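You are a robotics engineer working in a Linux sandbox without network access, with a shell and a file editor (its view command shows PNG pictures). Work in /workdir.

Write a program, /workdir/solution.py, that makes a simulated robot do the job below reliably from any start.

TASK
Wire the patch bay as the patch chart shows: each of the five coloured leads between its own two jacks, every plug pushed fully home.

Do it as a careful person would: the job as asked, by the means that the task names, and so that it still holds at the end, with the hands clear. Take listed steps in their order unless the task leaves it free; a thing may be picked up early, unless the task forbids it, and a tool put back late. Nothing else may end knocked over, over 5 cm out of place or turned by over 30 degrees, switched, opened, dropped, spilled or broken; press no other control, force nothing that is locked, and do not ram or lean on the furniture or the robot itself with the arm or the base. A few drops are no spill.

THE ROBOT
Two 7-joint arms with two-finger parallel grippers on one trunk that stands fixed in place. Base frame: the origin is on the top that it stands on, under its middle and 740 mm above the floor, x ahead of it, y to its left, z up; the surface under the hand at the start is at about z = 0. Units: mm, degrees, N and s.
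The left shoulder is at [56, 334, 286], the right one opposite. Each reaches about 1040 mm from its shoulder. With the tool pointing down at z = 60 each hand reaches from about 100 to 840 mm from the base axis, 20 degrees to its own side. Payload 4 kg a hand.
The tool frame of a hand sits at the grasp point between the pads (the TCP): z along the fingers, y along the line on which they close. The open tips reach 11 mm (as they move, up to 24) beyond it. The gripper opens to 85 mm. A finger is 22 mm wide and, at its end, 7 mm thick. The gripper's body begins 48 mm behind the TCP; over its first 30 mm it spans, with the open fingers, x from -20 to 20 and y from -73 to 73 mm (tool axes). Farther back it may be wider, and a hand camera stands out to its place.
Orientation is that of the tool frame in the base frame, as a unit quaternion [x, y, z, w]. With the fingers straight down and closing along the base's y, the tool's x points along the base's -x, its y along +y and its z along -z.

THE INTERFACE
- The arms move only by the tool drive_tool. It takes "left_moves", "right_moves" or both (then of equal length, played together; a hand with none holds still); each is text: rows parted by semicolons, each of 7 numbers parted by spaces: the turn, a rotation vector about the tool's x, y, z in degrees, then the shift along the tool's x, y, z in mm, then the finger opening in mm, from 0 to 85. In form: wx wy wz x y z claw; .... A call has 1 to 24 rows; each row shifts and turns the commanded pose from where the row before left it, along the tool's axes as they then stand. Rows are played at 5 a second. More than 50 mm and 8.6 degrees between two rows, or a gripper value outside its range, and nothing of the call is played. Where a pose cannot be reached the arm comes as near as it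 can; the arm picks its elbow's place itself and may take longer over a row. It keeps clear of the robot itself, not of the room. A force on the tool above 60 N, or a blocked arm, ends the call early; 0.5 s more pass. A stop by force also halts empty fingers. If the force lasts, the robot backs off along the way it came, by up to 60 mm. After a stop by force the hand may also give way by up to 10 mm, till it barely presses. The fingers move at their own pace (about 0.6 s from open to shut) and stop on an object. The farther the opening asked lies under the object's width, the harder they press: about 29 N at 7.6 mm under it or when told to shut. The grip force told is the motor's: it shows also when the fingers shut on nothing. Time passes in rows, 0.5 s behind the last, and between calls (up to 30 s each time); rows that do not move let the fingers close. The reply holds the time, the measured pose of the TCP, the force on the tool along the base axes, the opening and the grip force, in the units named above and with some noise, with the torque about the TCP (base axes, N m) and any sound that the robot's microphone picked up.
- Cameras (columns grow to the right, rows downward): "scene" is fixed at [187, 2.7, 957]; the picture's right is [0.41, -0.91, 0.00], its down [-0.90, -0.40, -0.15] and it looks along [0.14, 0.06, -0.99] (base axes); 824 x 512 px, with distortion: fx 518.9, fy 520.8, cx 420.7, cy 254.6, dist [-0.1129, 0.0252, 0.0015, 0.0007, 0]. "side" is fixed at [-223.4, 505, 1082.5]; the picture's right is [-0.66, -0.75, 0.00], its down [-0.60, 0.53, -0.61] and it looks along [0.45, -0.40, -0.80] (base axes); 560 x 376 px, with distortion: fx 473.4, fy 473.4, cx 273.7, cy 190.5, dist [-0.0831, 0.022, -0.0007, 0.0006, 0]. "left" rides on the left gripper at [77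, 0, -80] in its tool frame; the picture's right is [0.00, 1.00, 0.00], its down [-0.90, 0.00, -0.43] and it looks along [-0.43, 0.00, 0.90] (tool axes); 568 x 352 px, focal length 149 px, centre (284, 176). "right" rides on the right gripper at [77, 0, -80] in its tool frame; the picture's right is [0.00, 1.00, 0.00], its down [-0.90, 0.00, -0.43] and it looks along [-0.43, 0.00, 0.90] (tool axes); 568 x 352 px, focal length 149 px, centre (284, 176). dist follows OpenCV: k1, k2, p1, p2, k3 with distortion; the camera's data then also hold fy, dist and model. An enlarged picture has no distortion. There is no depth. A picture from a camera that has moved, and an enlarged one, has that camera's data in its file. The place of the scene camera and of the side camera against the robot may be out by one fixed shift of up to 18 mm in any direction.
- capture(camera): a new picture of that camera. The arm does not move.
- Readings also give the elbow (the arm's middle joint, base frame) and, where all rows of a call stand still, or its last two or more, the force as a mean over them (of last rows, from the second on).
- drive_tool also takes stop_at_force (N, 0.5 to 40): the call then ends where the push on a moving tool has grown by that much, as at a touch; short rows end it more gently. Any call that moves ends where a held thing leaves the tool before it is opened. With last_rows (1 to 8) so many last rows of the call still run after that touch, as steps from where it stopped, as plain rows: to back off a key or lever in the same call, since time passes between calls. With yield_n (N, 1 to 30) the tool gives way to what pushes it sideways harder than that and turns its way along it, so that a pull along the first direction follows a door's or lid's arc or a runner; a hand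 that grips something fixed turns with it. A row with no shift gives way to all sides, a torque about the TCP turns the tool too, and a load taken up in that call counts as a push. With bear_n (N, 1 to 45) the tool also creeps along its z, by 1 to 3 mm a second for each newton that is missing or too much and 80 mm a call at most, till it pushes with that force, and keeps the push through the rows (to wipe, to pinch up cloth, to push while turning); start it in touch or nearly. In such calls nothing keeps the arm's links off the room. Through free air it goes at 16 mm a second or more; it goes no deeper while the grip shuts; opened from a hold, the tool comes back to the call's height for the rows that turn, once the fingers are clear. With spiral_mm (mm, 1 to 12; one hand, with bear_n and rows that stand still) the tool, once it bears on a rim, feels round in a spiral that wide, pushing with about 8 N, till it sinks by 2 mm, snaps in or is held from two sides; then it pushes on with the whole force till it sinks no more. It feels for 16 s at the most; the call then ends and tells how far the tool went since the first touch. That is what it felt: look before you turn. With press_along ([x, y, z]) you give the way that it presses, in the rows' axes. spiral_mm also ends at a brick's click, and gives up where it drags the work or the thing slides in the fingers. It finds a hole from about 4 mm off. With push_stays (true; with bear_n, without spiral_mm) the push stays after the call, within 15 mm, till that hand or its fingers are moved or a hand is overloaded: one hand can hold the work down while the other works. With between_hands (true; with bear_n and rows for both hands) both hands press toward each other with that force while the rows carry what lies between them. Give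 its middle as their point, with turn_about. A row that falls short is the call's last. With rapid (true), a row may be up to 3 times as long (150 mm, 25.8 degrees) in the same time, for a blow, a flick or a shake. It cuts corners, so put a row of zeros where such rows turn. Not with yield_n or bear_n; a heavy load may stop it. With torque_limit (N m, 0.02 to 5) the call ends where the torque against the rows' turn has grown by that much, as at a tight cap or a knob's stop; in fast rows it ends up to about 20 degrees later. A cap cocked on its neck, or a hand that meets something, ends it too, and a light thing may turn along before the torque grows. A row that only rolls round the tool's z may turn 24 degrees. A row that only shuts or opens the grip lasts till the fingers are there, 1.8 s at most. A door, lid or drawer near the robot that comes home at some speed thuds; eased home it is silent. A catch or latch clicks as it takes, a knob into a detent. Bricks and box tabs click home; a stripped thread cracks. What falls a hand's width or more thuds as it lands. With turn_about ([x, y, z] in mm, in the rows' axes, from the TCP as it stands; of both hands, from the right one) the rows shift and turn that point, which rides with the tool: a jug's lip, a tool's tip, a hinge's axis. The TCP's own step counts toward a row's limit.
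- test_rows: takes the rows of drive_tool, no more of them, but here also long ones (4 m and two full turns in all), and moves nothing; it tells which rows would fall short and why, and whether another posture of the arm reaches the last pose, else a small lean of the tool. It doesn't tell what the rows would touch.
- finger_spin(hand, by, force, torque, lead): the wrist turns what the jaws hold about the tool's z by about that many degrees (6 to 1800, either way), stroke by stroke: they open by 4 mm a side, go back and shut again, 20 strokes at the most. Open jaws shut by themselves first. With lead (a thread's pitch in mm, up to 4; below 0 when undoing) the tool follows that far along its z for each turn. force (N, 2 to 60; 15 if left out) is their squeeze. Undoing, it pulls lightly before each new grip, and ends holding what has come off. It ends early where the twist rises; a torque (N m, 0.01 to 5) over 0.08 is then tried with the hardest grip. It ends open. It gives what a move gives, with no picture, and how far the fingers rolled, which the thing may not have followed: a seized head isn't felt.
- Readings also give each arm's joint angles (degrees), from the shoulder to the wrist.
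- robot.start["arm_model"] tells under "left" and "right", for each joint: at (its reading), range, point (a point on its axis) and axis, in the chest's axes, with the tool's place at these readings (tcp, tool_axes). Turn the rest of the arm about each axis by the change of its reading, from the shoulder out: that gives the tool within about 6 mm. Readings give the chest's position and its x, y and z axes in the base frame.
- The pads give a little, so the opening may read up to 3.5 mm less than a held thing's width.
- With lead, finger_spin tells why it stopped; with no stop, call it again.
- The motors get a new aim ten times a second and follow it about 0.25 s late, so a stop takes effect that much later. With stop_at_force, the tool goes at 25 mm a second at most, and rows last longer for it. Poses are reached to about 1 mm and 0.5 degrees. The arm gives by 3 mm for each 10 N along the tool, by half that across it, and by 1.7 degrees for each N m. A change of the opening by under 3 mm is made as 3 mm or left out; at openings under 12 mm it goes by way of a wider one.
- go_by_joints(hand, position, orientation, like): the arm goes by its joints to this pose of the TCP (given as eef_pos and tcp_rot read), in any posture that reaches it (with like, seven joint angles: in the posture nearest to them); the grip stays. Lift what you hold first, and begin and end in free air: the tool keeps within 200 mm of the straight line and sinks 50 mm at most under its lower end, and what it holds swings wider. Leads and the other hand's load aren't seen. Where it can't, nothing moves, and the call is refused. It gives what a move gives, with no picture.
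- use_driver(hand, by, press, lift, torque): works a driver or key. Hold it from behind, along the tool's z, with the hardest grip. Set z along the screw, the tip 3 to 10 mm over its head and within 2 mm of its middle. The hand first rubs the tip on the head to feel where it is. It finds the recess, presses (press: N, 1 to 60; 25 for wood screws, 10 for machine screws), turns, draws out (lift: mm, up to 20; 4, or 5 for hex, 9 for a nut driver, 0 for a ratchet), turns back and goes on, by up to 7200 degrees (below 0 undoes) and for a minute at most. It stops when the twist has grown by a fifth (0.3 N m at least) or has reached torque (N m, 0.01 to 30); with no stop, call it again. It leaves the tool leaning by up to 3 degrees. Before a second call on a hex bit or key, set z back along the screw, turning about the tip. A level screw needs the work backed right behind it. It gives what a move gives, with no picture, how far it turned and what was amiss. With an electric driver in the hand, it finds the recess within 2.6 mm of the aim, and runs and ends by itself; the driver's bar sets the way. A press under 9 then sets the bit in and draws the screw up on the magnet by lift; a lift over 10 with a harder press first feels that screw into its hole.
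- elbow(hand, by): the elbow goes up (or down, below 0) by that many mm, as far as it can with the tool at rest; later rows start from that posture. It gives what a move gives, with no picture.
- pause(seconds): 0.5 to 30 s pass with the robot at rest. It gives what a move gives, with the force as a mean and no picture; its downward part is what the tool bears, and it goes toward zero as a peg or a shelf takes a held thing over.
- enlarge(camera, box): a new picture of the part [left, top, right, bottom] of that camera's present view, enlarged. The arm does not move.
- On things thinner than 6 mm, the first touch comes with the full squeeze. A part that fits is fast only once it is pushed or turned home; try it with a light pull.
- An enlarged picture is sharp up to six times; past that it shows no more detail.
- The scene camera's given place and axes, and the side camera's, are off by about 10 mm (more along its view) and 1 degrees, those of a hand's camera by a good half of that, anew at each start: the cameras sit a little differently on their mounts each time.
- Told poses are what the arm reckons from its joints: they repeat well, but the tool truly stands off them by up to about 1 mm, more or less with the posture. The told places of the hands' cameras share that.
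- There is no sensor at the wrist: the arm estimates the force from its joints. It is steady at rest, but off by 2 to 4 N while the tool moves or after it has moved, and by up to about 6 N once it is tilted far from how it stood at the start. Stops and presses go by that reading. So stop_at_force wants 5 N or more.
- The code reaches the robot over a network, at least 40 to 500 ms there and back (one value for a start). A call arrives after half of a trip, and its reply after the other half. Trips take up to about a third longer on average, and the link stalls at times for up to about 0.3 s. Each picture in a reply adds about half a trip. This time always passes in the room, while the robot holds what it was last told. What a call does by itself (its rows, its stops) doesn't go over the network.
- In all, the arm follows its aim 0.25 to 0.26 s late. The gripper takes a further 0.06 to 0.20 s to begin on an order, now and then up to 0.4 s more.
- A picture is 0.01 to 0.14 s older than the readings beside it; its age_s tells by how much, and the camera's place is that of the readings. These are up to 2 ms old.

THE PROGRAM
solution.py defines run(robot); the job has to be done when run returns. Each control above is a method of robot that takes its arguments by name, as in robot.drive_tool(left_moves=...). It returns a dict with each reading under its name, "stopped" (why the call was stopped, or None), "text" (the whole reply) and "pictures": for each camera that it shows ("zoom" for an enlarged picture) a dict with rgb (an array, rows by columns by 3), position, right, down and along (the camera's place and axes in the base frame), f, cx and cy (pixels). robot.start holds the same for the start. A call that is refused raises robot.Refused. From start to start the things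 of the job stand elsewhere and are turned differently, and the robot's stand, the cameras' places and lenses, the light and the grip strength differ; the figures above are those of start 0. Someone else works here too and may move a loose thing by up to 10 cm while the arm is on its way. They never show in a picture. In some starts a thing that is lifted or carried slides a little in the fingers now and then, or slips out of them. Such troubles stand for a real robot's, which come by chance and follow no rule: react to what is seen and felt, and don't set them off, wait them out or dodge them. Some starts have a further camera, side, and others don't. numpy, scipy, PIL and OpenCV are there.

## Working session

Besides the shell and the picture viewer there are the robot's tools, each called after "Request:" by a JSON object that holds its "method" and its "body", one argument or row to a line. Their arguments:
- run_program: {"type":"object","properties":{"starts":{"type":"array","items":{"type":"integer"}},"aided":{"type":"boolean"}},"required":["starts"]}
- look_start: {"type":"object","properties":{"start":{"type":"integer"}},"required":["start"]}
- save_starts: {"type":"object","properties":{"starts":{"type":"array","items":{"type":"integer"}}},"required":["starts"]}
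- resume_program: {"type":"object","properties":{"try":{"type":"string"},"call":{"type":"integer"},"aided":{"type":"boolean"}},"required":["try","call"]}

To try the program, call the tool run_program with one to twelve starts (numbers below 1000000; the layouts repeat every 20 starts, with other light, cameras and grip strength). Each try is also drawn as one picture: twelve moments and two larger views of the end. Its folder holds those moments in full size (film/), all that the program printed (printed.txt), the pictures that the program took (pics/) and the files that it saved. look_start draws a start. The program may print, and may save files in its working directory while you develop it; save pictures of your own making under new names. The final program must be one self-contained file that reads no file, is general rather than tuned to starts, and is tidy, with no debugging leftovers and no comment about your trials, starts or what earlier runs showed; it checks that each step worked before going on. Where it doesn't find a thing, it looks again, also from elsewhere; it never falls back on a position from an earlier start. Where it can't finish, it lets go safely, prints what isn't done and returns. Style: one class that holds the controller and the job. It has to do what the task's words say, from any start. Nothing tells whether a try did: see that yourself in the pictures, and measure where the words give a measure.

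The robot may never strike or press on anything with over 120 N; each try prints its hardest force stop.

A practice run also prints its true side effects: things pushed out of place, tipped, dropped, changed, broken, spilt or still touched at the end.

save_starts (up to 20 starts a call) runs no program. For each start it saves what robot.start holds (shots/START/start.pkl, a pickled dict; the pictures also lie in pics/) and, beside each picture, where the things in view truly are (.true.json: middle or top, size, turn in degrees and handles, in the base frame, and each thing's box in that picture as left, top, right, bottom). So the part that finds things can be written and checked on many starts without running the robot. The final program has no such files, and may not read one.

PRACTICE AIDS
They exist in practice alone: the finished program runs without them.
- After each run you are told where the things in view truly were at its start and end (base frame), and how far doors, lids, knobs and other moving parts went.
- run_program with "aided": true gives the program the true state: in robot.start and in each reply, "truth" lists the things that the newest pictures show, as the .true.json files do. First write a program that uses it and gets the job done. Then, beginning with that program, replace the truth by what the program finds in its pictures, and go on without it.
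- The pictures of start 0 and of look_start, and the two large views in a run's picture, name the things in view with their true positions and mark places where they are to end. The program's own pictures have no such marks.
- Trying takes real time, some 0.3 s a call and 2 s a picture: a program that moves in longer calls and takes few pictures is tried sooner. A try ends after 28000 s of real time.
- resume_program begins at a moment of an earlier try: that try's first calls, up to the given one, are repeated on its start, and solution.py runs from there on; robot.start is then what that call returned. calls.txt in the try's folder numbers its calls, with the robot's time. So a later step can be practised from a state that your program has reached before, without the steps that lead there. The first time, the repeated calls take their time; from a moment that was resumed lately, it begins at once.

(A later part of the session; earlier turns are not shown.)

```bash
cd /workdir && cat src/b_arm.py src/c_move.py
```

```text
    # ------------------------------------------------------------ arm model

    @staticmethod
    def arm_model(told, chest, axes):
        spins = unit(np.array(told["axis"]) @ axes)
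        return {"at": np.radians(told["at"]), "range": np.radians(told["range"]),
                "points": chest + np.array(told["point"]) @ axes, "spins": spins,
                "skews": np.array([np.cross(np.eye(3), spin) for spin in spins]),
                "tcp": chest + np.array(told["tcp"]) @ axes,
                "axes": Rotation.from_matrix((np.array(told["tool_axes"]) @ axes).T).as_matrix()}

    def forward(self, hand, joints):
        """Tool place and axes, joint places and joint axes for a batch of postures."""
        model = self.models[hand]
        turn, shift = np.tile(np.eye(3), (len(joints), 1, 1)), np.zeros((len(joints), 3))
        points, spins = [], []
        for angle, point, spin, skew in zip((joints - model["at"]).T, model["points"], model["spins"], model["skews"]):
            points.append(turn @ point + shift)
            spins.append(turn @ spin)
            angle = angle[:, None, None]
            turn = turn @ (np.eye(3) + np.sin(angle) * skew + (1 - np.cos(angle)) * (skew @ skew))
            shift = points[-1] - turn @ point
        return turn @ model["tcp"] + shift, turn @ model["axes"], np.stack(points, 1), np.stack(spins, 1)

    def step_toward(self, hand, joints, stances):
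        """One least-squares step of a batch of postures, as the arm takes it, and how far off they were."""
        place, axes, points, spins = self.forward(hand, joints)
        twist = Rotation.from_matrix(axes_of(stances) @ axes.transpose(0, 2, 1)).as_rotvec()
        error = np.hstack([(stances[:, :3] - place) / 1000, twist])
        motion = np.concatenate([np.cross(spins, place[:, None] - points) / 1000, spins], 2)
        low, high = self.models[hand]["range"].T
        free = np.ones(joints.shape)
        for _ in range(2):
            weighted = motion * free[..., None]
            system = motion.transpose(0, 2, 1) @ weighted + 1e-4 * np.eye(6)
            change = np.clip((weighted @ np.linalg.solve(system, error[..., None]))[..., 0], -0.5, 0.5)
            free[(joints + change < low) | (joints + change > high)] = 1e-4
        return np.clip(joints + change, low, high), np.linalg.norm(error * [1000, 1000, 1000, 200, 200, 200], axis=1)

    def posture(self, hand):
        return np.radians(self.readings[hand + "_joint angles"])

    def tool(self, hand):
        axes = Rotation.from_quat(self.readings[hand + "_tcp_rot"]).as_matrix()
        return np.array(self.readings[hand + "_eef_pos"], float), axes

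    def force(self, hand):
        return np.array(self.readings[hand + "_contact_force"], float)

    def stance(self, hand, near=0.0):
        """The hand's stance, with its heading within half a turn of the one given."""
        stance = stance_of(*self.tool(hand))
        stance[3] = near + wrap(stance[3] - near)
        return stance

    # ------------------------------------------------------------ clearances

    def on_bay(self, points):
        return np.r_[self.bay[:2], BAY_TOP] + points @ turned(self.bay[2]).T

    def in_bay(self, points):
        return (points - np.r_[self.bay[:2], BAY_TOP]) @ turned(self.bay[2])

    def room_distance(self, points):
        """How far points are from the bay, its plugs, the chart and the wall behind the chart."""
        local = self.in_bay(points)
        out = np.concatenate([np.abs(local[..., :2]) - BAY_HALF, local[..., 2:]], -1)
        distance = np.linalg.norm(np.maximum(out, 0), axis=-1) + np.minimum(out.max(-1), 0)
        over = np.maximum(local[..., 2] - (BARREL_HALF - BOOT_END), 0) ** 2
        for jack in self.seated:
            aside = (local[..., 0] - JACKS[jack, 0]) ** 2 + (local[..., 1] - JACKS[jack, 1]) ** 2
            distance = np.minimum(distance, np.sqrt(aside + over) - BARREL_RADIUS)
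        return np.minimum(distance, self.chart_distance(points) + 3 - 11 * ramp(points[..., 2], 60, 160))

    def chart_distance(self, points):
        """How far points are from the chart and from the wall behind it."""
        x, y, z = np.moveaxis((points - np.r_[self.chart[:2], 0]) @ turned(self.chart[2]), -1, 0)
        ahead = z * np.sin(CHART_LEAN) - y * np.cos(CHART_LEAN)
        chart = np.maximum(np.maximum(np.abs(x) - CHART_HALF_WIDTH, z - CHART_TOP), ahead)
        wall = WALL_BEHIND - WALL_ASKEW * np.maximum(np.abs(x) - CHART_HALF_WIDTH, 0) - y
        return np.minimum(chart, wall)

    def body_distance(self, hand, points):
        """How far points are from the mast, the arms' feet and the other arm, unless that is yet to be parked."""
        other = other_than(hand)
        rods = [([-100, 0, 80], [45, 0, 80], 42), ([0, 0, 0], [0, 0, 60], 48), ([0, 0, 100], [-200, 0, 950], 30)]
        for model in self.models.values():
            rods.append((model["points"][1] * [1, 1, 0], model["points"][1], 55))
        if other != self.active:
            tool, _, joints, _ = self.forward(other, self.posture(other)[None])
            chain = [*joints[0, [1, 3, 5]], tool[0]]
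            rods += [(a, b, 75) for a, b in zip(chain, chain[1:])]
        return np.min([to_segment(points, np.array(a, float), np.array(b, float)) - r for a, b, r in rods], 0)

    def hand_clearance(self, hand, places, axes):
        """The least room round the hand in each pose, or slack of its lead; the fingers' ends may touch the desk."""
        points = places[..., None, :] + HAND_BALLS[:, :3] @ np.swapaxes(axes, -1, -2)
        distance = self.room_distance(points)
        rest = points[..., FINGER_BALLS:, :]
        shoulder = self.models[hand]["points"][1]
        distance[..., FINGER_BALLS:] = np.min([distance[..., FINGER_BALLS:], rest[..., 2], self.body_distance(hand, rest),
                                               to_segment(rest, shoulder, shoulder + 300 * UP) - 65], 0)
        room = (distance - HAND_BALLS[:, 3]).min(-1)
        if self.anchor is None or not self.holds_plug(hand):
            return room
        return np.minimum(room, TETHER - np.linalg.norm(places - self.anchor, axis=-1))

    def loops(self):
        """For each finished lead, the ends of a line round which its cord is apt to be."""
        return [self.on_bay(JACKS[jacks] + 95 * UP) for jacks in self.wiring.values() if set(jacks) <= set(self.seated)]

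    def loop_cost(self, stances):
        """How deep the hand's body is among the cords of the finished leads, in each stance."""
        points = stances[:, None, :3] + HAND_BALLS[-12:, :3] @ axes_of(stances).transpose(0, 2, 1)
        aparts = [(to_segment(points, *loop) - HAND_BALLS[-12:, 3]).min(1) for loop in self.loops()]
        return sum((0.8 * ramp(apart, 70, -30) for apart in aparts), np.zeros(len(stances)))

    def setback_cost(self, stances):
        """How often something has failed near each stance, counting double where the hand was turned alike."""
        cost = np.zeros(len(stances))
        for failed in self.setbacks:
            alike = np.linalg.norm(wrap(stances[:, 3:] - failed[3:]), axis=1) < 25
            cost += ramp(np.linalg.norm(stances[:, :3] - failed[:3], axis=1), 45, 30) * (1 + alike)
        return cost

    def arm_clearance(self, hand, joints):
        """The least room round the elbow and forearm in each posture."""
        points = self.forward(hand, joints)[2]
        points = np.stack([(points[:, 1] + 2 * points[:, 3]) / 3, points[:, 3],
                           (points[:, 3] + points[:, 4]) / 2, points[:, 4], points[:, 5]], 1)
        distance = np.min([self.room_distance(points), self.body_distance(hand, points), points[..., 2]], 0)
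        return (distance - ARM_RADII).min(1)

    # ------------------------------------------------------------ planning

    def strain_of(self, hand, joints, room):
        """How near each posture is to the joints' limits, to straight or overbent joints and to the things round it."""
        angles = np.degrees(joints)
        low, high = np.degrees(self.models[hand]["range"].T)
        slack = np.minimum(angles - low, high - angles)
        return (ramp(slack.min(1), 12, 0) + 2 * ramp(slack[:, [3, 5]].min(1), 8, 0) + 2 * ramp(room, 20, 0)
                + ramp(angles[:, 3], 40, 15) + ramp(angles[:, 5], 18, 3) + 2 * ramp(angles[:, [1, 5]].min(1), -12, -35))

    def follow(self, hand, joints, routes):
        """Plays routes on the model from these postures: each one's strain, inf where it fails, and last posture."""
        length = max(map(len, routes))
        routes = np.array([np.vstack([route, np.tile(route[-1], (length - len(route), 1))]) for route in routes])
        joints, strain = joints.copy(), np.zeros(len(routes))
        tightest = min(self.arm_clearance(hand, self.posture(hand)[None])[0] - 3, 0)
        overbent = np.minimum(joints[:, 5] - 0.1, WRIST_OVERBENT)
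        for row in range(length):
            live = np.flatnonzero(np.isfinite(strain))
            if not len(live):
                break
            now = joints[live]
            for _ in range(3):
                now, error = self.step_toward(hand, now, routes[live, row])
            room = self.arm_clearance(hand, now)
            jump = np.degrees(np.abs(now - joints[live]).max(1))
            cost = self.strain_of(hand, now, room) + ramp(jump, 14, 30)
            cost[(error > 1.5) | (room < tightest) | (jump > 30) | (now[:, 5] < overbent[live])] = np.inf
            joints[live], strain[live] = now, np.maximum(strain[live], cost)
        return strain, joints

    def postures_for(self, hand, stances):
        """For each stance, elbow-up postures with the elbow swung differently; NaN where there is none."""
        foot = self.models[hand]["points"][1]
        wrists = stances[:, :3] - 310 * axes_of(stances)[..., 2] - foot
        spin = self.models[hand]["spins"][0, 2]
        found = []
        for swing in (0, -35, 35, -70, 70):
            joints = np.tile(np.radians([0.0, 30, swing, 95, 0, 60, 0]), (len(stances), 1))
            place, _, points, _ = self.forward(hand, joints[:1])
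            joints[:, 0] = np.radians(wrap(spin * (heading_of(wrists) - heading_of(points[0, 5] - foot))))
            place, axes, _, spins = self.forward(hand, joints)
            want = axes_of(stances)[..., 0]
            joints[:, 6] = np.clip(np.arctan2(np.sum(np.cross(axes[..., 0], want) * spins[:, 6], 1),
                                              np.sum(axes[..., 0] * want, 1)), -3.0, 3.0)
            for _ in range(14):
                joints, error = self.step_toward(hand, joints, stances)
            joints[(error > 0.5) | (joints[:, 5] < WRIST_OVERBENT)] = np.nan
            found.append(joints)
        return np.stack(found, 1)

    def swing_is_clear(self, hand, start, end):
        """Whether the arm stays clear, and near the straight line, while its joints go from start to end.

        A hand that holds a lead has to keep pointing down, or the cord would fall over it.
        """
        joints = np.linspace(start, end, 25)
        places, axes, _, _ = self.forward(hand, joints)
        return (places[:, 2].min() > min(places[0, 2], places[-1, 2]) - 25
                and to_segment(places, places[0], places[-1] + 0.01).max() < 180
                and (axes[:, 2, 2].max() < -0.3 or not self.holds_plug(hand))
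                and self.hand_clearance(hand, places, axes).min() > 0 and self.arm_clearance(hand, joints).min() > 0)

    def reachable(self, hand, choices, stance_in=lambda choice: choice["stance"]):
        """The choices whose stance the arm can take with room for its hand and elbow, each with the strain of it."""
        if not choices:
            return []
        stances, places = np.unique([stance_in(choice) for choice in choices], axis=0, return_inverse=True)
        postures = self.postures_for(hand, stances).reshape(-1, 7)
        room = self.arm_clearance(hand, np.nan_to_num(postures))
        strains = np.where((room > 0) & np.isfinite(postures[:, 0]), self.strain_of(hand, postures, room), np.inf)
        strains = strains.reshape(len(stances), -1).min(1)
        strains[self.hand_clearance(hand, stances[:, :3], axes_of(stances)) < 0] = np.inf
        return [dict(choice, strain=strain) for choice, strain in zip(choices, strains[places.ravel()]) if strain < np.inf]

    def clear_batches(self, hand, options):
        """The cheapest of the options whose routes leave the hand room, some at a time."""
        clear = (option for option in sorted(options, key=lambda option: option["cost"])
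                 if self.route_clearance(hand, option["route"]) >= 0)
        return islice(iter(lambda: list(islice(clear, 40)), []), 5)

    def choose(self, hand, options):
        """The cheapest option that the arm can play, with its "hand", "lead_in" and "swing" filled in; or None.

        An option has a cost and a route of stances. The hand rises, comes over the route's
        beginning, either in a straight line or by a swing of its joints, and sinks to it. Stances
        for "later" have to be within reach from the route's end once the other arm has made room.
        """
        for batch in self.clear_batches(hand, options):
            for plan in sorted(self.ways_into(hand, batch), key=lambda plan: plan["cost"]):
                if plan["swing"] is None or self.swing_is_clear(hand, self.risen_posture(hand), plan["swing"]):
                    return plan
        return None

    def playable(self, hand, options):
        """The cheapest option whose route the hand can play from where it is; or None."""
        for batch in self.clear_batches(hand, options):
            routes = [in_rows([self.stance(hand, option["route"][0][3]), *option["route"]]) for option in batch]
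            costs, _ = self.follow(hand, np.tile(self.posture(hand), (len(batch), 1)), routes)
            if np.isfinite(costs).any():
                return batch[np.argmin(costs + [option["cost"] for option in batch])]
        return None

    def ways_into(self, hand, options):
        """A plan for each way in which the arm can come to an option's route and play it."""
        here, posture = self.stance(hand), self.posture(hand)
        tightest = min(self.route_clearance(hand, [here]) - 3, 0)
        tops = np.array([raised(option["route"][0], SAFE_Z) for option in options])
        trials = []
        for option, top, postures in zip(options, tops, self.postures_for(hand, tops)):
            for laps in (-360, 0, 360):
                start = np.r_[here[:3], top[3] + wrap(here[3] - top[3]) + laps, here[4:]]
                lead_in = [start, raised(start, SAFE_Z), top]
                if abs(start[3] - top[3]) < 300 and self.route_clearance(hand, lead_in) >= tightest:
                    trials.append((dict(option, lead_in=lead_in, swing=None), posture, len(in_rows(lead_in)) / 50))
            trials += [(dict(option, lead_in=[top], swing=joints), joints, 0.4 + np.abs(joints - posture).max() / 4)
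                       for joints in postures if np.isfinite(joints).all()]
        if not trials:
            return []
        strains, ends = self.follow(hand, np.array([joints for _, joints, _ in trials]),
                                    [in_rows([*plan["lead_in"], *plan["route"]]) for plan, _, _ in trials])
        if "later" in options[0]:
            active, self.active = self.active, other_than(hand)
            strains += self.follow(hand, ends, [in_rows([plan["route"][-1], *plan["later"]]) for plan, _, _ in trials])[0]
            self.active = active
        return [dict(plan, hand=hand, cost=plan["cost"] + effort + strain)
                for (plan, _, effort), strain in zip(trials, strains) if np.isfinite(strain)]

    def risen_posture(self, hand):
        joints = self.posture(hand)[None]
        here = self.stance(hand)
        for stance in in_rows([here, raised(here, SAFE_Z)]):
            for _ in range(2):
                joints, _ = self.step_toward(hand, joints, stance[None])
        return joints[0]

    def route_clearance(self, hand, route):
        rows = in_rows(route)
        return self.hand_clearance(hand, rows[:, :3], axes_of(rows)).min()

    # ------------------------------------------------------------ motion

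    def ask(self, control, **arguments):
        """Calls one of the robot's controls and notes what its microphone picked up."""
        reply = getattr(self.robot, control)(**arguments)
        self.heard.update(sound for sound in ("snap", "pop") if sound in reply["text"])
        return reply

    def row_texts(self, hand, stances, step=45.0, turn=7.5):
        """The rows that take the hand from where it is through the stances."""
        rows = in_rows([self.stance(hand, stances[0][3]), *stances], step, turn)
        axes = axes_of(rows)
        back = axes[:-1].transpose(0, 2, 1)
        turns = Rotation.from_matrix(back @ axes[1:]).as_rotvec(degrees=True) if len(rows) > 1 else []
        shifts = (back @ np.diff(rows[:, :3], axis=0)[..., None])[..., 0]
        return [" ".join(f"{x:.3f}" for x in (*w, *s, self.openings[hand])) for w, s in zip(turns, shifts)]

    def drive(self, hand, rows, **guard):
        """Plays rows; False if the robot stopped them early."""
        for first in range(0, len(rows), 24):
            self.readings = self.ask("drive_tool", **{hand + "_moves": ";".join(rows[first:first + 24])}, **guard)
            if self.readings["stopped"]:
                return False
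        return True

    def move(self, hand, stances, step=45.0, turn=7.5, **guard):
        """Goes through the stances; False if the hand did not arrive."""
        if not self.drive(hand, self.row_texts(hand, stances, step, turn), **guard):
            return False
        miss = self.stance(hand, stances[-1][3]) - stances[-1]
        return np.linalg.norm(miss[:3]) < 5 and np.linalg.norm(miss[3:]) < 3

    def play(self, hand, routes, costs, **how):
        """Goes along the cheapest of these routes that the arm can play; False if it can't, or did not arrive."""
        way = self.playable(hand, [{"route": route, "cost": cost} for route, cost in zip(routes, costs)])
        return bool(way) and self.move(hand, way["route"], **how)

    def set_fingers(self, hand, opening):
        self.openings[hand] = opening
        self.drive(hand, [f"0 0 0 0 0 0 {opening}"] * 2)

    def swing(self, hand, posture):
        """Takes the arm to a posture by its joints, in legs short enough for it to find its way; whether it did."""
        joints = np.linspace(self.posture(hand), posture, 25)
        places, axes, _, _ = self.forward(hand, joints)
        turn = Rotation.from_matrix(axes[1:] @ axes[:-1].transpose(0, 2, 1)).magnitude().sum()
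        done, leg = 0, 24 // min(1 + int(np.degrees(turn) / 130), 4)
        while done < 24 and leg > 1:
            k = min(done + leg, 24)
            try:
                self.readings = self.ask("go_by_joints", hand=hand, position=places[k].tolist(),
                                         orientation=Rotation.from_matrix(axes[k]).as_quat().tolist(),
                                         like=np.degrees(joints[k]).tolist())
            except self.robot.Refused:
                leg //= 2
                continue
            if self.readings["stopped"]:
                return False
            done = k
        return done == 24

    def begin(self, plan):
        """Brings the hand to the first stance of a chosen plan; whether it arrived."""
        hand = plan["hand"]
        self.parked.discard(hand)
        if plan["swing"] is not None:
            self.move(hand, [raised(self.stance(hand), SAFE_Z)])
            if not self.swing(hand, plan["swing"]):
                return False
        return self.move(hand, [*plan["lead_in"], plan["route"][0]])

    def park(self, hand):
        """Draws a hand up beside its own shoulder, on the side away from the other arm."""
        if hand in self.parked:
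            return
        side = 1 if hand == "left" else -1
        foot = self.models[hand]["points"][1] * [1, 1, 0]
        heading = self.stance(hand)[3]
        options = []
        for bearing in side * np.arange(-60.0, 91.0, 15.0):
            for turn in (0, -60, 60, -120, 120, 180):
                stance = np.r_[foot + 260 * level(bearing) + 400 * UP, heading + turn, 0, 0]
                if self.route_clearance(hand, [stance]) > 40:
                    options.append({"route": [stance], "cost": abs(bearing - 75 * side) / 20})
        plan = self.choose(hand, options)
        if plan and self.begin(plan):
            self.parked.add(hand)

    def take_turn(self, hand):
        """Clears the other arm out of this one's way."""
        self.active = other_than(hand)
        self.park(self.active)
        self.active = hand
```

```bash
cd /workdir && cat src/d_see.py src/z_dev.py
```

```text
    # ------------------------------------------------------------ pictures

    def corrected(self, picture, mount):
        """The picture with its camera's place and axes set right by a mount's shift and turn."""
        axes = np.column_stack([picture["right"], picture["down"], picture["along"]])
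        right, down, along = (axes @ Rotation.from_rotvec(mount[3:], degrees=True).as_matrix()).T
        return dict(picture, position=picture["position"] + axes @ mount[:3], right=right, down=down, along=along)

    def told_camera(self, hand):
        """The hand's camera as it stands now, from its place on the tool at the start."""
        start = self.robot.start
        first = start["pictures"][hand]
        place, axes = self.tool(hand)
        turn = axes @ Rotation.from_quat(start[hand + "_tcp_rot"]).as_matrix().T
        return dict(first, position=place + turn @ (first["position"] - start[hand + "_eef_pos"]),
                    **{axis: turn @ first[axis] for axis in ("right", "down", "along")})

    def photograph(self, hand, points, radius):
        """An enlarged picture of these points and of what lies within the radius round them."""
        mount = self.mounts.get(hand, np.zeros(6))
        camera = self.corrected(self.told_camera(hand), mount)
        around = np.reshape(points, (-1, 1, 3)) + radius * np.array(
            [camera["right"], -camera["right"], camera["down"], -camera["down"]])
        pixels = project(camera, around.reshape(-1, 3))
        size = np.array(camera["rgb"].shape[1::-1], float)
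        low, high = np.clip(pixels.min(0), 0, size), np.clip(pixels.max(0), 0, size)
        half = size / 2 * np.clip(((high - low) / size).max(), 1 / 6, 1)
        middle = np.clip((low + high) / 2, half, size - half)
        box = [int(x) for x in np.rint(np.r_[middle - half, middle + half])]
        told = self.ask("enlarge", camera=hand, box=box)["pictures"]["zoom"]
        return dict(self.corrected(told, mount), cast=self.casts.get(hand))

    def views_of(self, hand, target, distance, slants=(0.0, 20.0, 35.0), sweep=0.0):
        """Options that hold the hand's camera this far from a target and then sweep it sideways."""
        options = []
        for heading in self.stance(hand)[3] + np.arange(-180.0, 180.0, 22.5):
            for slant in slants:
                stance = stance_with(CAMERA_AT + [0, 0, distance], target, heading, slant)
                route = side_steps(stance, sweep)
                if self.route_clearance(hand, route) > 10:
                    options.append({"route": route, "cost": slant / 30 + self.loop_cost(stance[None])[0]})
        return options

    def fresh_view(self, hand, options, seen_from):
        """Goes to the view that differs most from the last few, and adds it to them; False if there is none."""
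        for option in options if seen_from else ():
            apart = Rotation.from_matrix(axes_of(option["route"][0])) * Rotation.concatenate(seen_from[-4:]).inv()
            option["cost"] = -np.minimum(np.degrees(apart.magnitude()), 100).min() / 15
        plan = self.choose(hand, options)
        if plan:
            self.begin(plan)
            seen_from.append(Rotation.from_matrix(self.tool(hand)[1]))
        return bool(plan)

    def search(self, score, start, spread, rounds=12, count=200):
        """Climbs a score by random trials in a narrowing cloud; the best trial and its score."""
        best, cloud = np.array(start, float), np.diag(np.square(spread, dtype=float))
        for _ in range(rounds):
            trials = self.random.multivariate_normal(best, cloud, count)
            trials[0] = best
            scores = score(trials)
            order = np.argsort(-scores)
            steps = trials[order[:count // 8]] - best
            best, cloud = trials[order[0]], 0.25 * cloud + 0.6 * steps.T @ steps / len(steps)
        return best, scores[order[0]]

    # ------------------------------------------------------------ the bay

    @staticmethod
    def ring_map(grey, step):
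        """How much each pixel of a top view looks like the middle of a jack, from -1 to 1."""
        reach = int(11 / step)
        radius = np.hypot(*np.mgrid[-reach:reach + 1, -reach:reach + 1]) * step
        ring = (ramp(radius, 2.7, 4.3) * ramp(radius, 8.8, 7.2)).astype(np.float32)
        seen = cv2.erode((grey > 0).astype(np.float32), np.ones(radius.shape))
        return np.pad(cv2.matchTemplate(grey, ring, cv2.TM_CCOEFF_NORMED), reach) * seen

    def find_bay(self, picture, middle, half):
        """The bay's x, y and heading from its grid of jacks, the share of them that show, and the grid's scale.

        Where an end of the grid is hidden, so that it fits in two places, the one nearer the middle counts.
        """
        step = 1.5
        points = grid(np.add(half, 114), step) + np.r_[middle, BAY_TOP]
        rings = ramp(self.ring_map(sample(picture, log_grey(picture), points), step), 0.35, 0.75)
        rings = cv2.GaussianBlur(cv2.dilate(rings, np.ones((3, 3))), (0, 0), 0.7)
        edge, (rows, cols) = int(114 / step), rings.shape
        doubt = 0.05 * ramp(np.linalg.norm(points[edge:-edge, edge:-edge, :2] - middle, axis=-1), 12, 30)
        best = (None, -1.0, 1.0)
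        for heading in np.arange(-200.0, -20.0, 1.5):
            for scale in (0.92, 0.96, 1.0, 1.04, 1.08):
                offsets = np.rint(scale * JACKS @ turned(heading).T / step).astype(int)
                total = sum(rings[edge + j:rows - edge + j, edge + i:cols - edge + i] for i, j, _ in offsets)
                _, share, _, (col, row) = cv2.minMaxLoc(total / len(JACKS) - doubt)
                if share > best[1]:
                    best = (np.r_[points[row + edge, col + edge, :2], heading], share, scale)
        return best

    def ring_sightings(self, picture, bay, scale):
        """The jacks that show plainly in a picture, and their pixels."""
        step, axes = 0.33, turned(bay[2])
        marks, pixels = [], []
        for jack in JACKS:
            middle = np.r_[bay[:2], BAY_TOP] + scale * axes @ jack
            grey = sample(picture, log_grey(picture), middle + scale * grid((19, 19), step) @ axes.T)
            quality, offset = self.peak(self.ring_map(grey, step))
            if quality > 0.7 and grey.min() > 0:
                marks.append(jack)
                pixels.append(project(picture, middle + scale * axes @ np.r_[offset * step, 0]))
        return np.reshape(marks, (-1, 3)), np.reshape(pixels, (-1, 2))

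    @staticmethod
    def peak(match):
        """The height of a map's peak and its place from the map's middle, to a part of a pixel."""
        _, height, _, (col, row) = cv2.minMaxLoc(match)
        if not (0 < row < match.shape[0] - 1 and 0 < col < match.shape[1] - 1):
            return 0.0, np.zeros(2)
        lines = np.array([match[row, col - 1:col + 2], match[row - 1:row + 2, col]])
        fine = (lines[:, 2] - lines[:, 0]) / np.maximum(4 * lines[:, 1] - 2 * lines[:, 0] - 2 * lines[:, 2], 1e-9)
        return height, [col, row] + fine - (np.array(match.shape[::-1]) - 1) / 2

    @staticmethod
    def top_points(pose, marks):
        """Marks of the bay's top in the base frame, for a pose of x, y, heading, rise and two tilts."""
        tilt = Rotation.from_rotvec([pose[4], pose[5], 0], degrees=True).as_matrix()
        return np.r_[pose[:2], BAY_TOP + pose[3]] + marks @ (turned(pose[2]) @ tilt).T

    def calibrate(self, hand):
        """Looks at the jacks from several sides and works out how the hand's camera sits on its mount."""
        sightings, seen_from = [], []
        for count in range(12):
            distance, slants = (230.0, (-40.0, -30.0)) if count % 2 else (290.0, (0.0, 20.0, 35.0))
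            if not self.fresh_view(hand, self.views_of(hand, self.on_bay(np.zeros(3)), distance, slants), seen_from):
                continue
            for radius in (60.0, 170.0):
                picture = self.photograph(hand, self.on_bay(JACKS), radius)
                bay, share, scale = self.find_bay(picture, self.bay[:2], (130, 130))
                if share > 0.6:
                    self.bay = bay
                    marks, pixels = self.ring_sightings(picture, bay, scale)
                    sightings += [(picture, marks, pixels)] * (len(marks) >= 6)
                    break
            if len(sightings) >= 6 and self.fit_mount(hand, sightings[-6:], 0.1 + 0.07 * count):
                return True
        return False

    def fit_mount(self, hand, sightings, allowed):
        """Fits the camera's mount and the bay's pose to sightings of the jacks; False if one is off by more pixels."""
        def misses(x):
            return [(project(self.corrected(picture, x[:6]), self.top_points(x[6:], marks)) - pixels).ravel()
                    for picture, marks, pixels in sightings]

        def misfit(x):
            return np.r_[np.concatenate(misses(x)), x[:3] / 20, x[3:6] / 3, x[9] / 1.5, x[10:] / 0.5]

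        x = least_squares(misfit, np.r_[np.zeros(6), self.bay, np.zeros(3)], loss="soft_l1").x
        sightings = [(picture, *self.ring_sightings(self.corrected(picture, x[:6]), x[6:9], 1.0))
                     for picture, _, _ in sightings]
        x = least_squares(misfit, x, loss="soft_l1", f_scale=0.5).x
        self.last_quality = [np.abs(miss).mean() if len(miss) else 9 for miss in misses(x)]
        if any(len(miss) < 8 or np.abs(miss).mean() > allowed for miss in misses(x)):
            return False
        self.mounts[hand], self.bay = x[:6], x[6:9]
        pictures = [self.corrected(picture, x[:6]) for picture, _, _ in sightings]
        self.learn_top(hand, pictures, self.top_points(x[6:], grid(BAY_HALF - [14, 3], MAP_STEP)))
        return True

    def learn_top(self, hand, pictures, points):
        """Notes the camera's cast on the bay's grey top and, the first time, the print on that top."""
        colours = np.vstack([sample(picture, picture["rgb"], points[::8, ::8]).reshape(-1, 3) for picture in pictures])
        self.casts[hand] = np.median(log_hue(colours[colours.max(1) > 0])[:2], 1)
        if self.print_map is None:
            details = [fine_detail(sample(picture, log_grey(picture), points), 4 / MAP_STEP) for picture in pictures]
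            self.print_map = np.mean(details, 0).astype(np.float32)

    def match_top(self, picture, bay, reach, shrink, window=np.s_[:, :]):
        """How well the print on the bay's top fits a picture near a pose, and the shift that fits best."""
        step = MAP_STEP * shrink
        known = cv2.GaussianBlur(self.print_map, (0, 0), shrink / 2)[window][::shrink, ::shrink]
        corner = grid(BAY_HALF - [14, 3], MAP_STEP)[window][0, 0]
        border = int(reach / step)
        rows, cols = np.mgrid[-border:known.shape[0] + border, -border:known.shape[1] + border] * step
        points = self.top_points(np.r_[bay, 0, 0, 0], corner + np.stack([cols, rows, 0 * rows], -1))
        grey = cv2.GaussianBlur(log_grey(picture), (0, 0), shrink / 3)
        seen = fine_detail(sample(picture, grey, points), 4 / step)
        energy = cv2.matchTemplate(seen * seen, np.ones_like(known), cv2.TM_CCORR)
        own = np.sum(known * known)
        quality, offset = self.peak(cv2.matchTemplate(seen, known, cv2.TM_CCORR) / np.sqrt(own * np.maximum(energy, own)))
        return quality, (turned(bay[2]) @ np.r_[offset * step, 0])

    def track_bay(self, picture, reach=12, turns=np.arange(-2.0, 2.1, 1.0), least=0.25):
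        """Brings the bay's pose up to date from a picture; False if it doesn't show there."""
        poses = self.bay + np.outer(turns, UP)
        qualities, shifts = zip(*(self.match_top(picture, pose, reach, 3) for pose in poses))
        best = int(np.argmax(qualities))
        self.last_quality = qualities[best]
        if qualities[best] < least or best in (0, len(poses) - 1):
            return False
        low, high, next_high = qualities[best - 1:best + 2]
        turn = (turns[1] - turns[0]) * (next_high - low) / (4 * high - 2 * low - 2 * next_high)
        self.bay = poses[best] + shifts[best] + turn * UP
        return True

    def look_for_bay(self, hand):
        """Checks on the bay from where the hand is, far round its last pose if need be; whether it shows."""
        camera = self.told_camera(hand)
        sights = unit(self.on_bay(JACKS) - camera["position"])
        if np.mean((sights[:, 2] < -0.5) & (sights @ camera["along"] > 0.6)) < 0.5:
            return False
        picture = self.photograph(hand, self.on_bay(JACKS), 130.0)
        return self.track_bay(picture) or self.track_bay(picture, 140, np.arange(-90.0, 90.1, 1.5), 0.28)

    def jack_places(self, picture):
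        """Where the jacks are, in height too, from how the pieces of the bay's print lie in a picture."""
        spots, size = grid(BAY_HALF - [14, 3], MAP_STEP), int(32 / MAP_STEP)
        marks, pixels = [], []
        for row in range(0, len(spots) - size + 1, size // 2):
            for col in range(0, spots.shape[1] - size + 1, size // 2):
                window = np.s_[row:row + size, col:col + size]
                ink = np.square(self.print_map[window])
                quality, shift = self.match_top(picture, self.bay, 4, 1, window) if ink.mean() > 0.08 else (0.0, None)
                if quality > 0.6:
                    marks.append(np.average(spots[window].reshape(-1, 3), 0, ink.ravel()))
                    pixels.append(project(picture, self.on_bay(marks[-1]) + shift))
        marks, pixels = np.reshape(marks, (-1, 3)), np.reshape(pixels, (-1, 2))

        def misfit(pose):
            return np.r_[(project(picture, self.top_points(pose, marks)) - pixels).ravel(),
                         (pose[:3] - self.bay) / [4, 4, 2], pose[3] / 1.5, pose[4:] / 0.3]

        pose = least_squares(misfit, np.r_[self.bay, 0, 0, 0], loss="soft_l1", f_scale=0.5).x
        self.last_quality = (len(marks), pose[3], np.median(np.abs(misfit(pose))))
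        return self.top_points(pose, JACKS)

    # ------------------------------------------------------------ the chart

    @staticmethod
    def on_chart(charts, spots):
        """Spots of the chart's face, counted from the middle of its diagram, for a batch of chart poses."""
        up_face = spots[:, 1] + CHART_PANEL_AT
        local = np.column_stack([spots[:, 0], up_face * np.sin(CHART_LEAN), up_face * np.cos(CHART_LEAN)])
        return (charts * [1, 1, 0])[:, None] + local @ turned(charts[:, 2]).transpose(0, 2, 1)

    def find_chart(self, pictures):
        """The chart's x, y and heading, from its dark diagram on the pale card, and how plainly it shows."""
        along = np.linspace(-0.9, 0.9, 8)
        rim = np.vstack([[(t, s) for t in along for s in (-1, 1)], [(s, t) for t in along[1:-1] for s in (-1, 1)]])
        normals = np.where(np.abs(rim) == 1, rim, 0)
        dark = [rim * CHART_PANEL_HALF - normals * inset for inset in (3, 8)]
        pale = [rim * CHART_PANEL_HALF + normals * [wide, high] for wide, high in ((4, 3), (30, 5), (65, 4))]
        greys = [cv2.GaussianBlur(log_grey(picture), (0, 0), 1.0) for picture in pictures]

        def score(charts):
            total = 0.0
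            for picture, grey in zip(pictures, greys):
                inside = sample(picture, grey, self.on_chart(charts, np.vstack(dark))).reshape(len(charts), 2, -1)
                outside = sample(picture, grey, self.on_chart(charts, np.vstack(pale))).reshape(len(charts), 3, -1)
                contrast = ramp(outside[:, :, None] - inside[:, None], 0.1, 0.8) * (inside[:, None] > 0)
                total = total + contrast.mean((1, 2, 3))
            return total / len(pictures)

        aside, behind, turn = np.meshgrid(np.arange(-260, 261, 20), np.arange(90, 350, 6), np.arange(-21, 22, 6))
        places = self.on_bay(np.stack([aside, behind, 0 * turn], -1).reshape(-1, 3))
        charts = np.column_stack([places[:, :2], self.bay[2] + turn.ravel()])
        starts = charts[np.argsort(-score(charts))[:4]]
        return max((self.search(score, start, [8, 8, 3]) for start in starts), key=lambda found: found[1])

    def read_chart(self, picture):
        """Each colour's two jacks, from the dots of the diagram; None if they don't read plainly."""
        spots = (CHART_DOTS[:, None] + grid((3, 3), 1.5)[..., :2].reshape(-1, 2)).reshape(-1, 2)
        colours = sample(picture, picture["rgb"], self.on_chart(self.chart[None], spots)).reshape(len(JACKS), -1, 3)
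        red, blue, light = log_hue(np.median(colours, 1), picture["cast"])
        names = list(HUES)
        hues = np.array([HUES[name] for name in names for _ in range(2)])
        cost = np.hypot(red[:, None] - hues[:, 0], blue[:, None] - hues[:, 1])
        whites = [name == "white" for name in names for _ in range(2)]
        cost[:, whites] += (light.max() - light)[:, None]
        dots, slots = linear_sum_assignment(cost)
        if cost[dots, slots].max() > 0.55:
            return None
        return {name: sorted(dots[slots // 2 == k].tolist()) for k, name in enumerate(names)}



import pickle, time, functools, traceback
np.set_printoptions(precision=1, suppress=True, linewidth=200)
MAX_PLACES = 10


class Proxy:
    def __init__(self, robot):
        self._r = robot; self.start = robot.start; self.Refused = robot.Refused; self.n = 0; self.zooms = 0; self.truth = None; self.t = 0
    def __getattr__(self, name):
        def call(**kw):
            try: r = getattr(self._r, name)(**kw)
            except self.Refused as e:
                print("    !! refused after call", self.n, name, str(e)[:400], {k: np.round(v, 2).tolist() for k, v in kw.items() if k in ("position", "like")}); raise
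            self.n += 1
            self.t = r.get("t", self.t); self.truth = r.get("truth", self.truth)
            if name == "enlarge": self.zooms += 1
            if r.get("stopped") and "stop_at_force" not in kw: print("    !! call", self.n, r["stopped"])
            if "heard" in r["text"] and "snap" not in r["text"]: print("    !! call", self.n, r["text"][r["text"].index("heard"):][:60])
            return r
        return call


class Dev(PatchBayJob):
    pics = []
    places = 0
    STATE = "openings parked active casts print_map mounts bay chart wiring seated loose cords desk setbacks proud".split()
    def say(self, *a): print(f"[{self.robot.n} t{self.robot.t:.0f} r{time.time()-self.t0:.0f}]", *a, flush=True)
    def true_plugs(self, colour):
        return [t for t in self.robot.truth or [] if t["name"] == colour + " plug"]
    def photograph(self, hand, points, radius):
        p = super().photograph(hand, points, radius)
        self.pics.append(dict(p, rgb=None, zoom=self.robot.zooms, call=self.robot.n, hand=hand, tool=self.tool(hand), truth=self.robot.truth, bay=self.bay.copy(), tag=getattr(self, "tag", None)))
        self.tag = None
        return p
    def calibrate(self, hand):
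        ok = super().calibrate(hand); self.say("calib", hand, ok, "res", np.round(np.max(getattr(self, "last_quality", 0)), 2), np.round(self.mounts.get(hand, 0), 2).tolist(), self.bay); return ok
    def survey(self, target, *a, **k):
        ok = super().survey(target, *a, **k)
        self.say("survey", self.active, self.in_bay(target[:3])[:2].round(), "" if ok else "SURVEY FAILED", " ".join(k[0] + str(np.r_[self.in_bay(p[:3]) + UP * BAY_TOP, wrap(p[3] - self.bay[2]), p[4]].round().astype(int).tolist()).replace(" ", "") for k, v in self.loose.items() for p in v)); return ok
    def wire(self, colour, variety=0.0):
        self.states[self.robot.n] = pickle.dumps({k: getattr(self, k) for k in self.STATE})
        self.places += 1
        if self.places > MAX_PLACES: raise RuntimeError("dev cap")
        self.colour = colour; self.say("WIRE", colour); super().wire(colour, variety)
    def best_pick(self, options_of):
        plan = super().best_pick(options_of)
        if plan and "grasp" in plan: self.say(" pick", plan["hand"], "cost %.1f" % plan["cost"], "angle", plan["grasp"]["hold"][3], "roll", plan["grasp"]["roll"], "head %.0f" % wrap(plan["route"][3][3] - self.bay[2]), "swing" * (plan["swing"] is not None))
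        elif plan: self.say(" CORD PICK", plan["hand"], "cost %.1f" % plan["cost"], plan["route"][-1])
        else: self.say(" NO PICK", self.loose[self.colour])
        return plan
    def fetch_out(self, colour):
        n = len(self.cords[colour]); super().fetch_out(colour); self.say("  FETCHED", n, self.trail[-8:])
    def let_go(self, hand):
        n = self.robot.n; super().let_go(hand)
        if self.robot.n - n > 4 or self.readings["stopped"]: self.say("  LET GO HELD", self.trail[n - self.robot.n:])
    def begin(self, plan):
        r = super().begin(plan)
        if "spot" in plan: self.say(" show", plan["hand"], "first", plan["first"], {h[0]: (w["jack"], round(wrap(w["stance"][3] - self.bay[2])), int(w["hold"][3]), "anew" * ("anew" in w)) for h, w in plan["ways"].items()}, "cost %.1f" % plan["cost"], "heads %.0f/%.0f" % (wrap(plan["route"][0][3] - self.bay[2]), wrap(plan["stance"][3] - self.bay[2])), "z %.0f slant %.0f" % (plan["spot"][2], plan["route"][0][5]), "swing" * (plan["swing"] is not None), "" if r else "FAILED")
        elif not r: self.say("  BEGIN FAILED", plan["hand"], plan["swing"] is not None, self.stance(plan["hand"]), plan["route"][0], self.readings["stopped"])
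        return r
    def park(self, hand):
        super().park(hand)
        if hand not in self.parked: self.say("  PARK FAILED", hand, self.stance(hand), self.readings[hand + "_joint angles"])
    def lift(self, hand, plug):
        r = super().lift(hand, plug)
        if not r or self.tool(hand)[0][2] < 400: self.say("  LIFT", r, self.stance(hand), self.readings["stopped"], self.readings[hand + "_contact_force"], self.readings[hand + "_opening"])
        return r
    def work_free(self, hand, plug):
        n = self.robot.n; r = super().work_free(hand, plug); self.say("  WORK FREE", r, self.cord_entry(plug), "calls", self.robot.n - n, self.in_bay(self.tool(hand)[0])); return r
    def find_hanging(self, pictures, colour, near, reach, least):
        r = super().find_hanging(pictures, colour, near, reach, least); p, fit, edges, every = self.last_hang; tr = ""
        for q in self.pics[-2:]: q["tag"] = ("hang", colour, near, reach)
        for t in self.true_plugs(colour):
            d = plug_points(p, (10,))[0] - t["centre"]
            if t["centre"][2] < 400: tr = ("true tilt", t.get("tilt"), "err", d @ turned(self.stance(self.active)[3]))
        self.say("  hang", "NONE" * (r is None), "off", (p[:3] - near) @ turned(self.stance(self.active)[3]), "tilt %.0f fit %.2f edges %.2f" % (p[4] + 90, fit, edges), np.round(every, 2).tolist(), *tr); return r
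    def catch(self, hand, *a):
        r = super().catch(hand, *a)
        if r is None: self.say("  CATCH FAILED", self.trail[-5:])
        else: self.say("  caught angle", r[3], "head %.0f" % wrap(self.stance(hand)[3] - self.bay[2]), self.stance(hand)[4:])
        return r
    def hand_over(self, hand, low): self.say("  HAND OVER"); super().hand_over(hand, low)
    def take_seated(self, jack): self.say("  PULL", jack); return super().take_seated(jack)
    def sight(self, plan, colour):
        r = super().sight(plan, colour)
        if r is None: self.say("  NOT SIGHTED", self.loose[colour], self.readings["stopped"])
        return r
    def take(self, plan, plug):
        g = super().take(plan, plug)
        if g is None: self.say("  TAKE FAILED", self.trail[-5:], plug)
        return g
    def drive(self, hand, rows, **guard):
        r = super().drive(hand, rows, **guard); self.trail = getattr(self, "trail", [])[-8:] + [(self.robot.n, round(self.readings[hand + "_opening"]), round(self.readings[hand + "_eef_pos"][2]), "stop" * (not r))]; return r
    def rise_of(self, views, jack):
        r = super().rise_of(views, jack); self.rises.append("%d:%.0f/%.2f" % (jack, *r)); return r
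    def inspect(self):
        self.rises = []; old = set(self.seated); super().inspect(); self.say("inspect", " ".join(self.rises), "STRUCK" * bool(old - set(self.seated)), old - set(self.seated) or "", self.proud or "")
    def measure_hold(self, hand, hold):
        self.tag = ("hold", self.colour, hold); r = super().measure_hold(hand, hold); h = self.last_hold[0]
        place, axes = self.tool(hand); tr = ""
        for t in self.true_plugs(self.colour):
            c = (np.array(t["centre"]) - place) @ axes
            if np.linalg.norm(c) < 60: tr = ("true", t.get("tilt"), "dcentre", held_point(h, 10) - c)
        self.hold_text = (h - hold, "%.2f" % self.last_hold[2], "tilt %.1f" % np.degrees(np.arccos(-(axes @ hold_way(h))[2])), *tr)
        if r is None or self.last_hold[2] < 1.15 or abs(h[3] - hold[3]) > 10: self.say("  HOLD", "NONE" * (r is None), *self.hold_text)
        return r
    def line_up(self, hand, jack, hold):
        r = super().line_up(hand, jack, hold); self.line_text = (jack, self.bay, np.round(self.last_quality, 2).tolist(), *getattr(self, "hold_text", ()))
        if r is None: self.say("  LINE UP FAILED", *self.line_text, self.readings[hand + "_opening"])
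        return r
    def enter(self, hand, home, offsets):
        self.last_tips = []; r = super().enter(hand, home, offsets)
        if r is None: self.tag = "stuck"; self.photograph(hand, home[:3] - 25 * UP, 45.0)
        if r is None or len(self.last_tips) > 1: self.say("  ENTER", "MISSED" if r is None else "", np.array(self.last_tips), *self.line_text)
        return r
    def push_home(self, hand, home, rest):
        r = super().push_home(hand, home, rest)
        if not r: self.tag = "stuck"; self.photograph(hand, home[:3] - 25 * UP, 45.0)
        self.say("  push" if r else "  PUSH FAILED", self.last_push, *getattr(self, "line_text", ())[:1], "head %.0f" % wrap(home[3] - self.bay[2]), *getattr(self, "hold_text", ())); return r
    def wiring_order(self):
        r = super().wiring_order(); self.say("order", " ".join("%s%.1f" % (c[0], self.last_costs[c, frozenset(r[:k])] ** (2 / 3)) for k, c in enumerate(r))); return r
    def lay_down(self, hand): super().lay_down(hand); self.say("  LAID DOWN", self.in_bay(self.tool(hand)[0]))
    def look_for_bay(self, hand):
        old = self.bay.copy(); r = super().look_for_bay(hand)
        if np.abs(self.bay - old).max() > 4: self.say("  BAY", r, self.bay - old, "%.2f" % self.last_quality)
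        return r


def resumed(robot, name, call):
    J = Dev.__new__(Dev); P = Proxy(robot); now = robot.start
    P.start = pickle.load(open(f"/workdir/runs/{name}/log.pkl", "rb")).get("start") or pickle.load(open(f"/workdir/shots/{name.split('start')[1]}/start.pkl", "rb"))
    J.__init__(P); J.readings = now; P.n = call; J.t0 = time.time(); J.pics = []; J.states = {}
    states = pickle.load(open(f"/workdir/runs/{name}/log.pkl", "rb"))["states"]
    for k, v in pickle.loads(states[max(c for c in states if c <= call)]).items(): setattr(J, k, v)
    return J


def finish(J, todo):
    try:
        todo()
    except Exception:
        print(traceback.format_exc()[-900:] if "dev cap" not in traceback.format_exc() else "DEV CAP")
    pickle.dump({"pics": J.pics, "states": J.states, "start": J.robot.start}, open("log.pkl", "wb"))
    J.say("END seated", len(J.seated), "places", J.places)


def run(robot):
    J = Dev(Proxy(robot)); J.t0 = time.time(); J.pics = []; J.states = {}
    finish(J, J.run)
```

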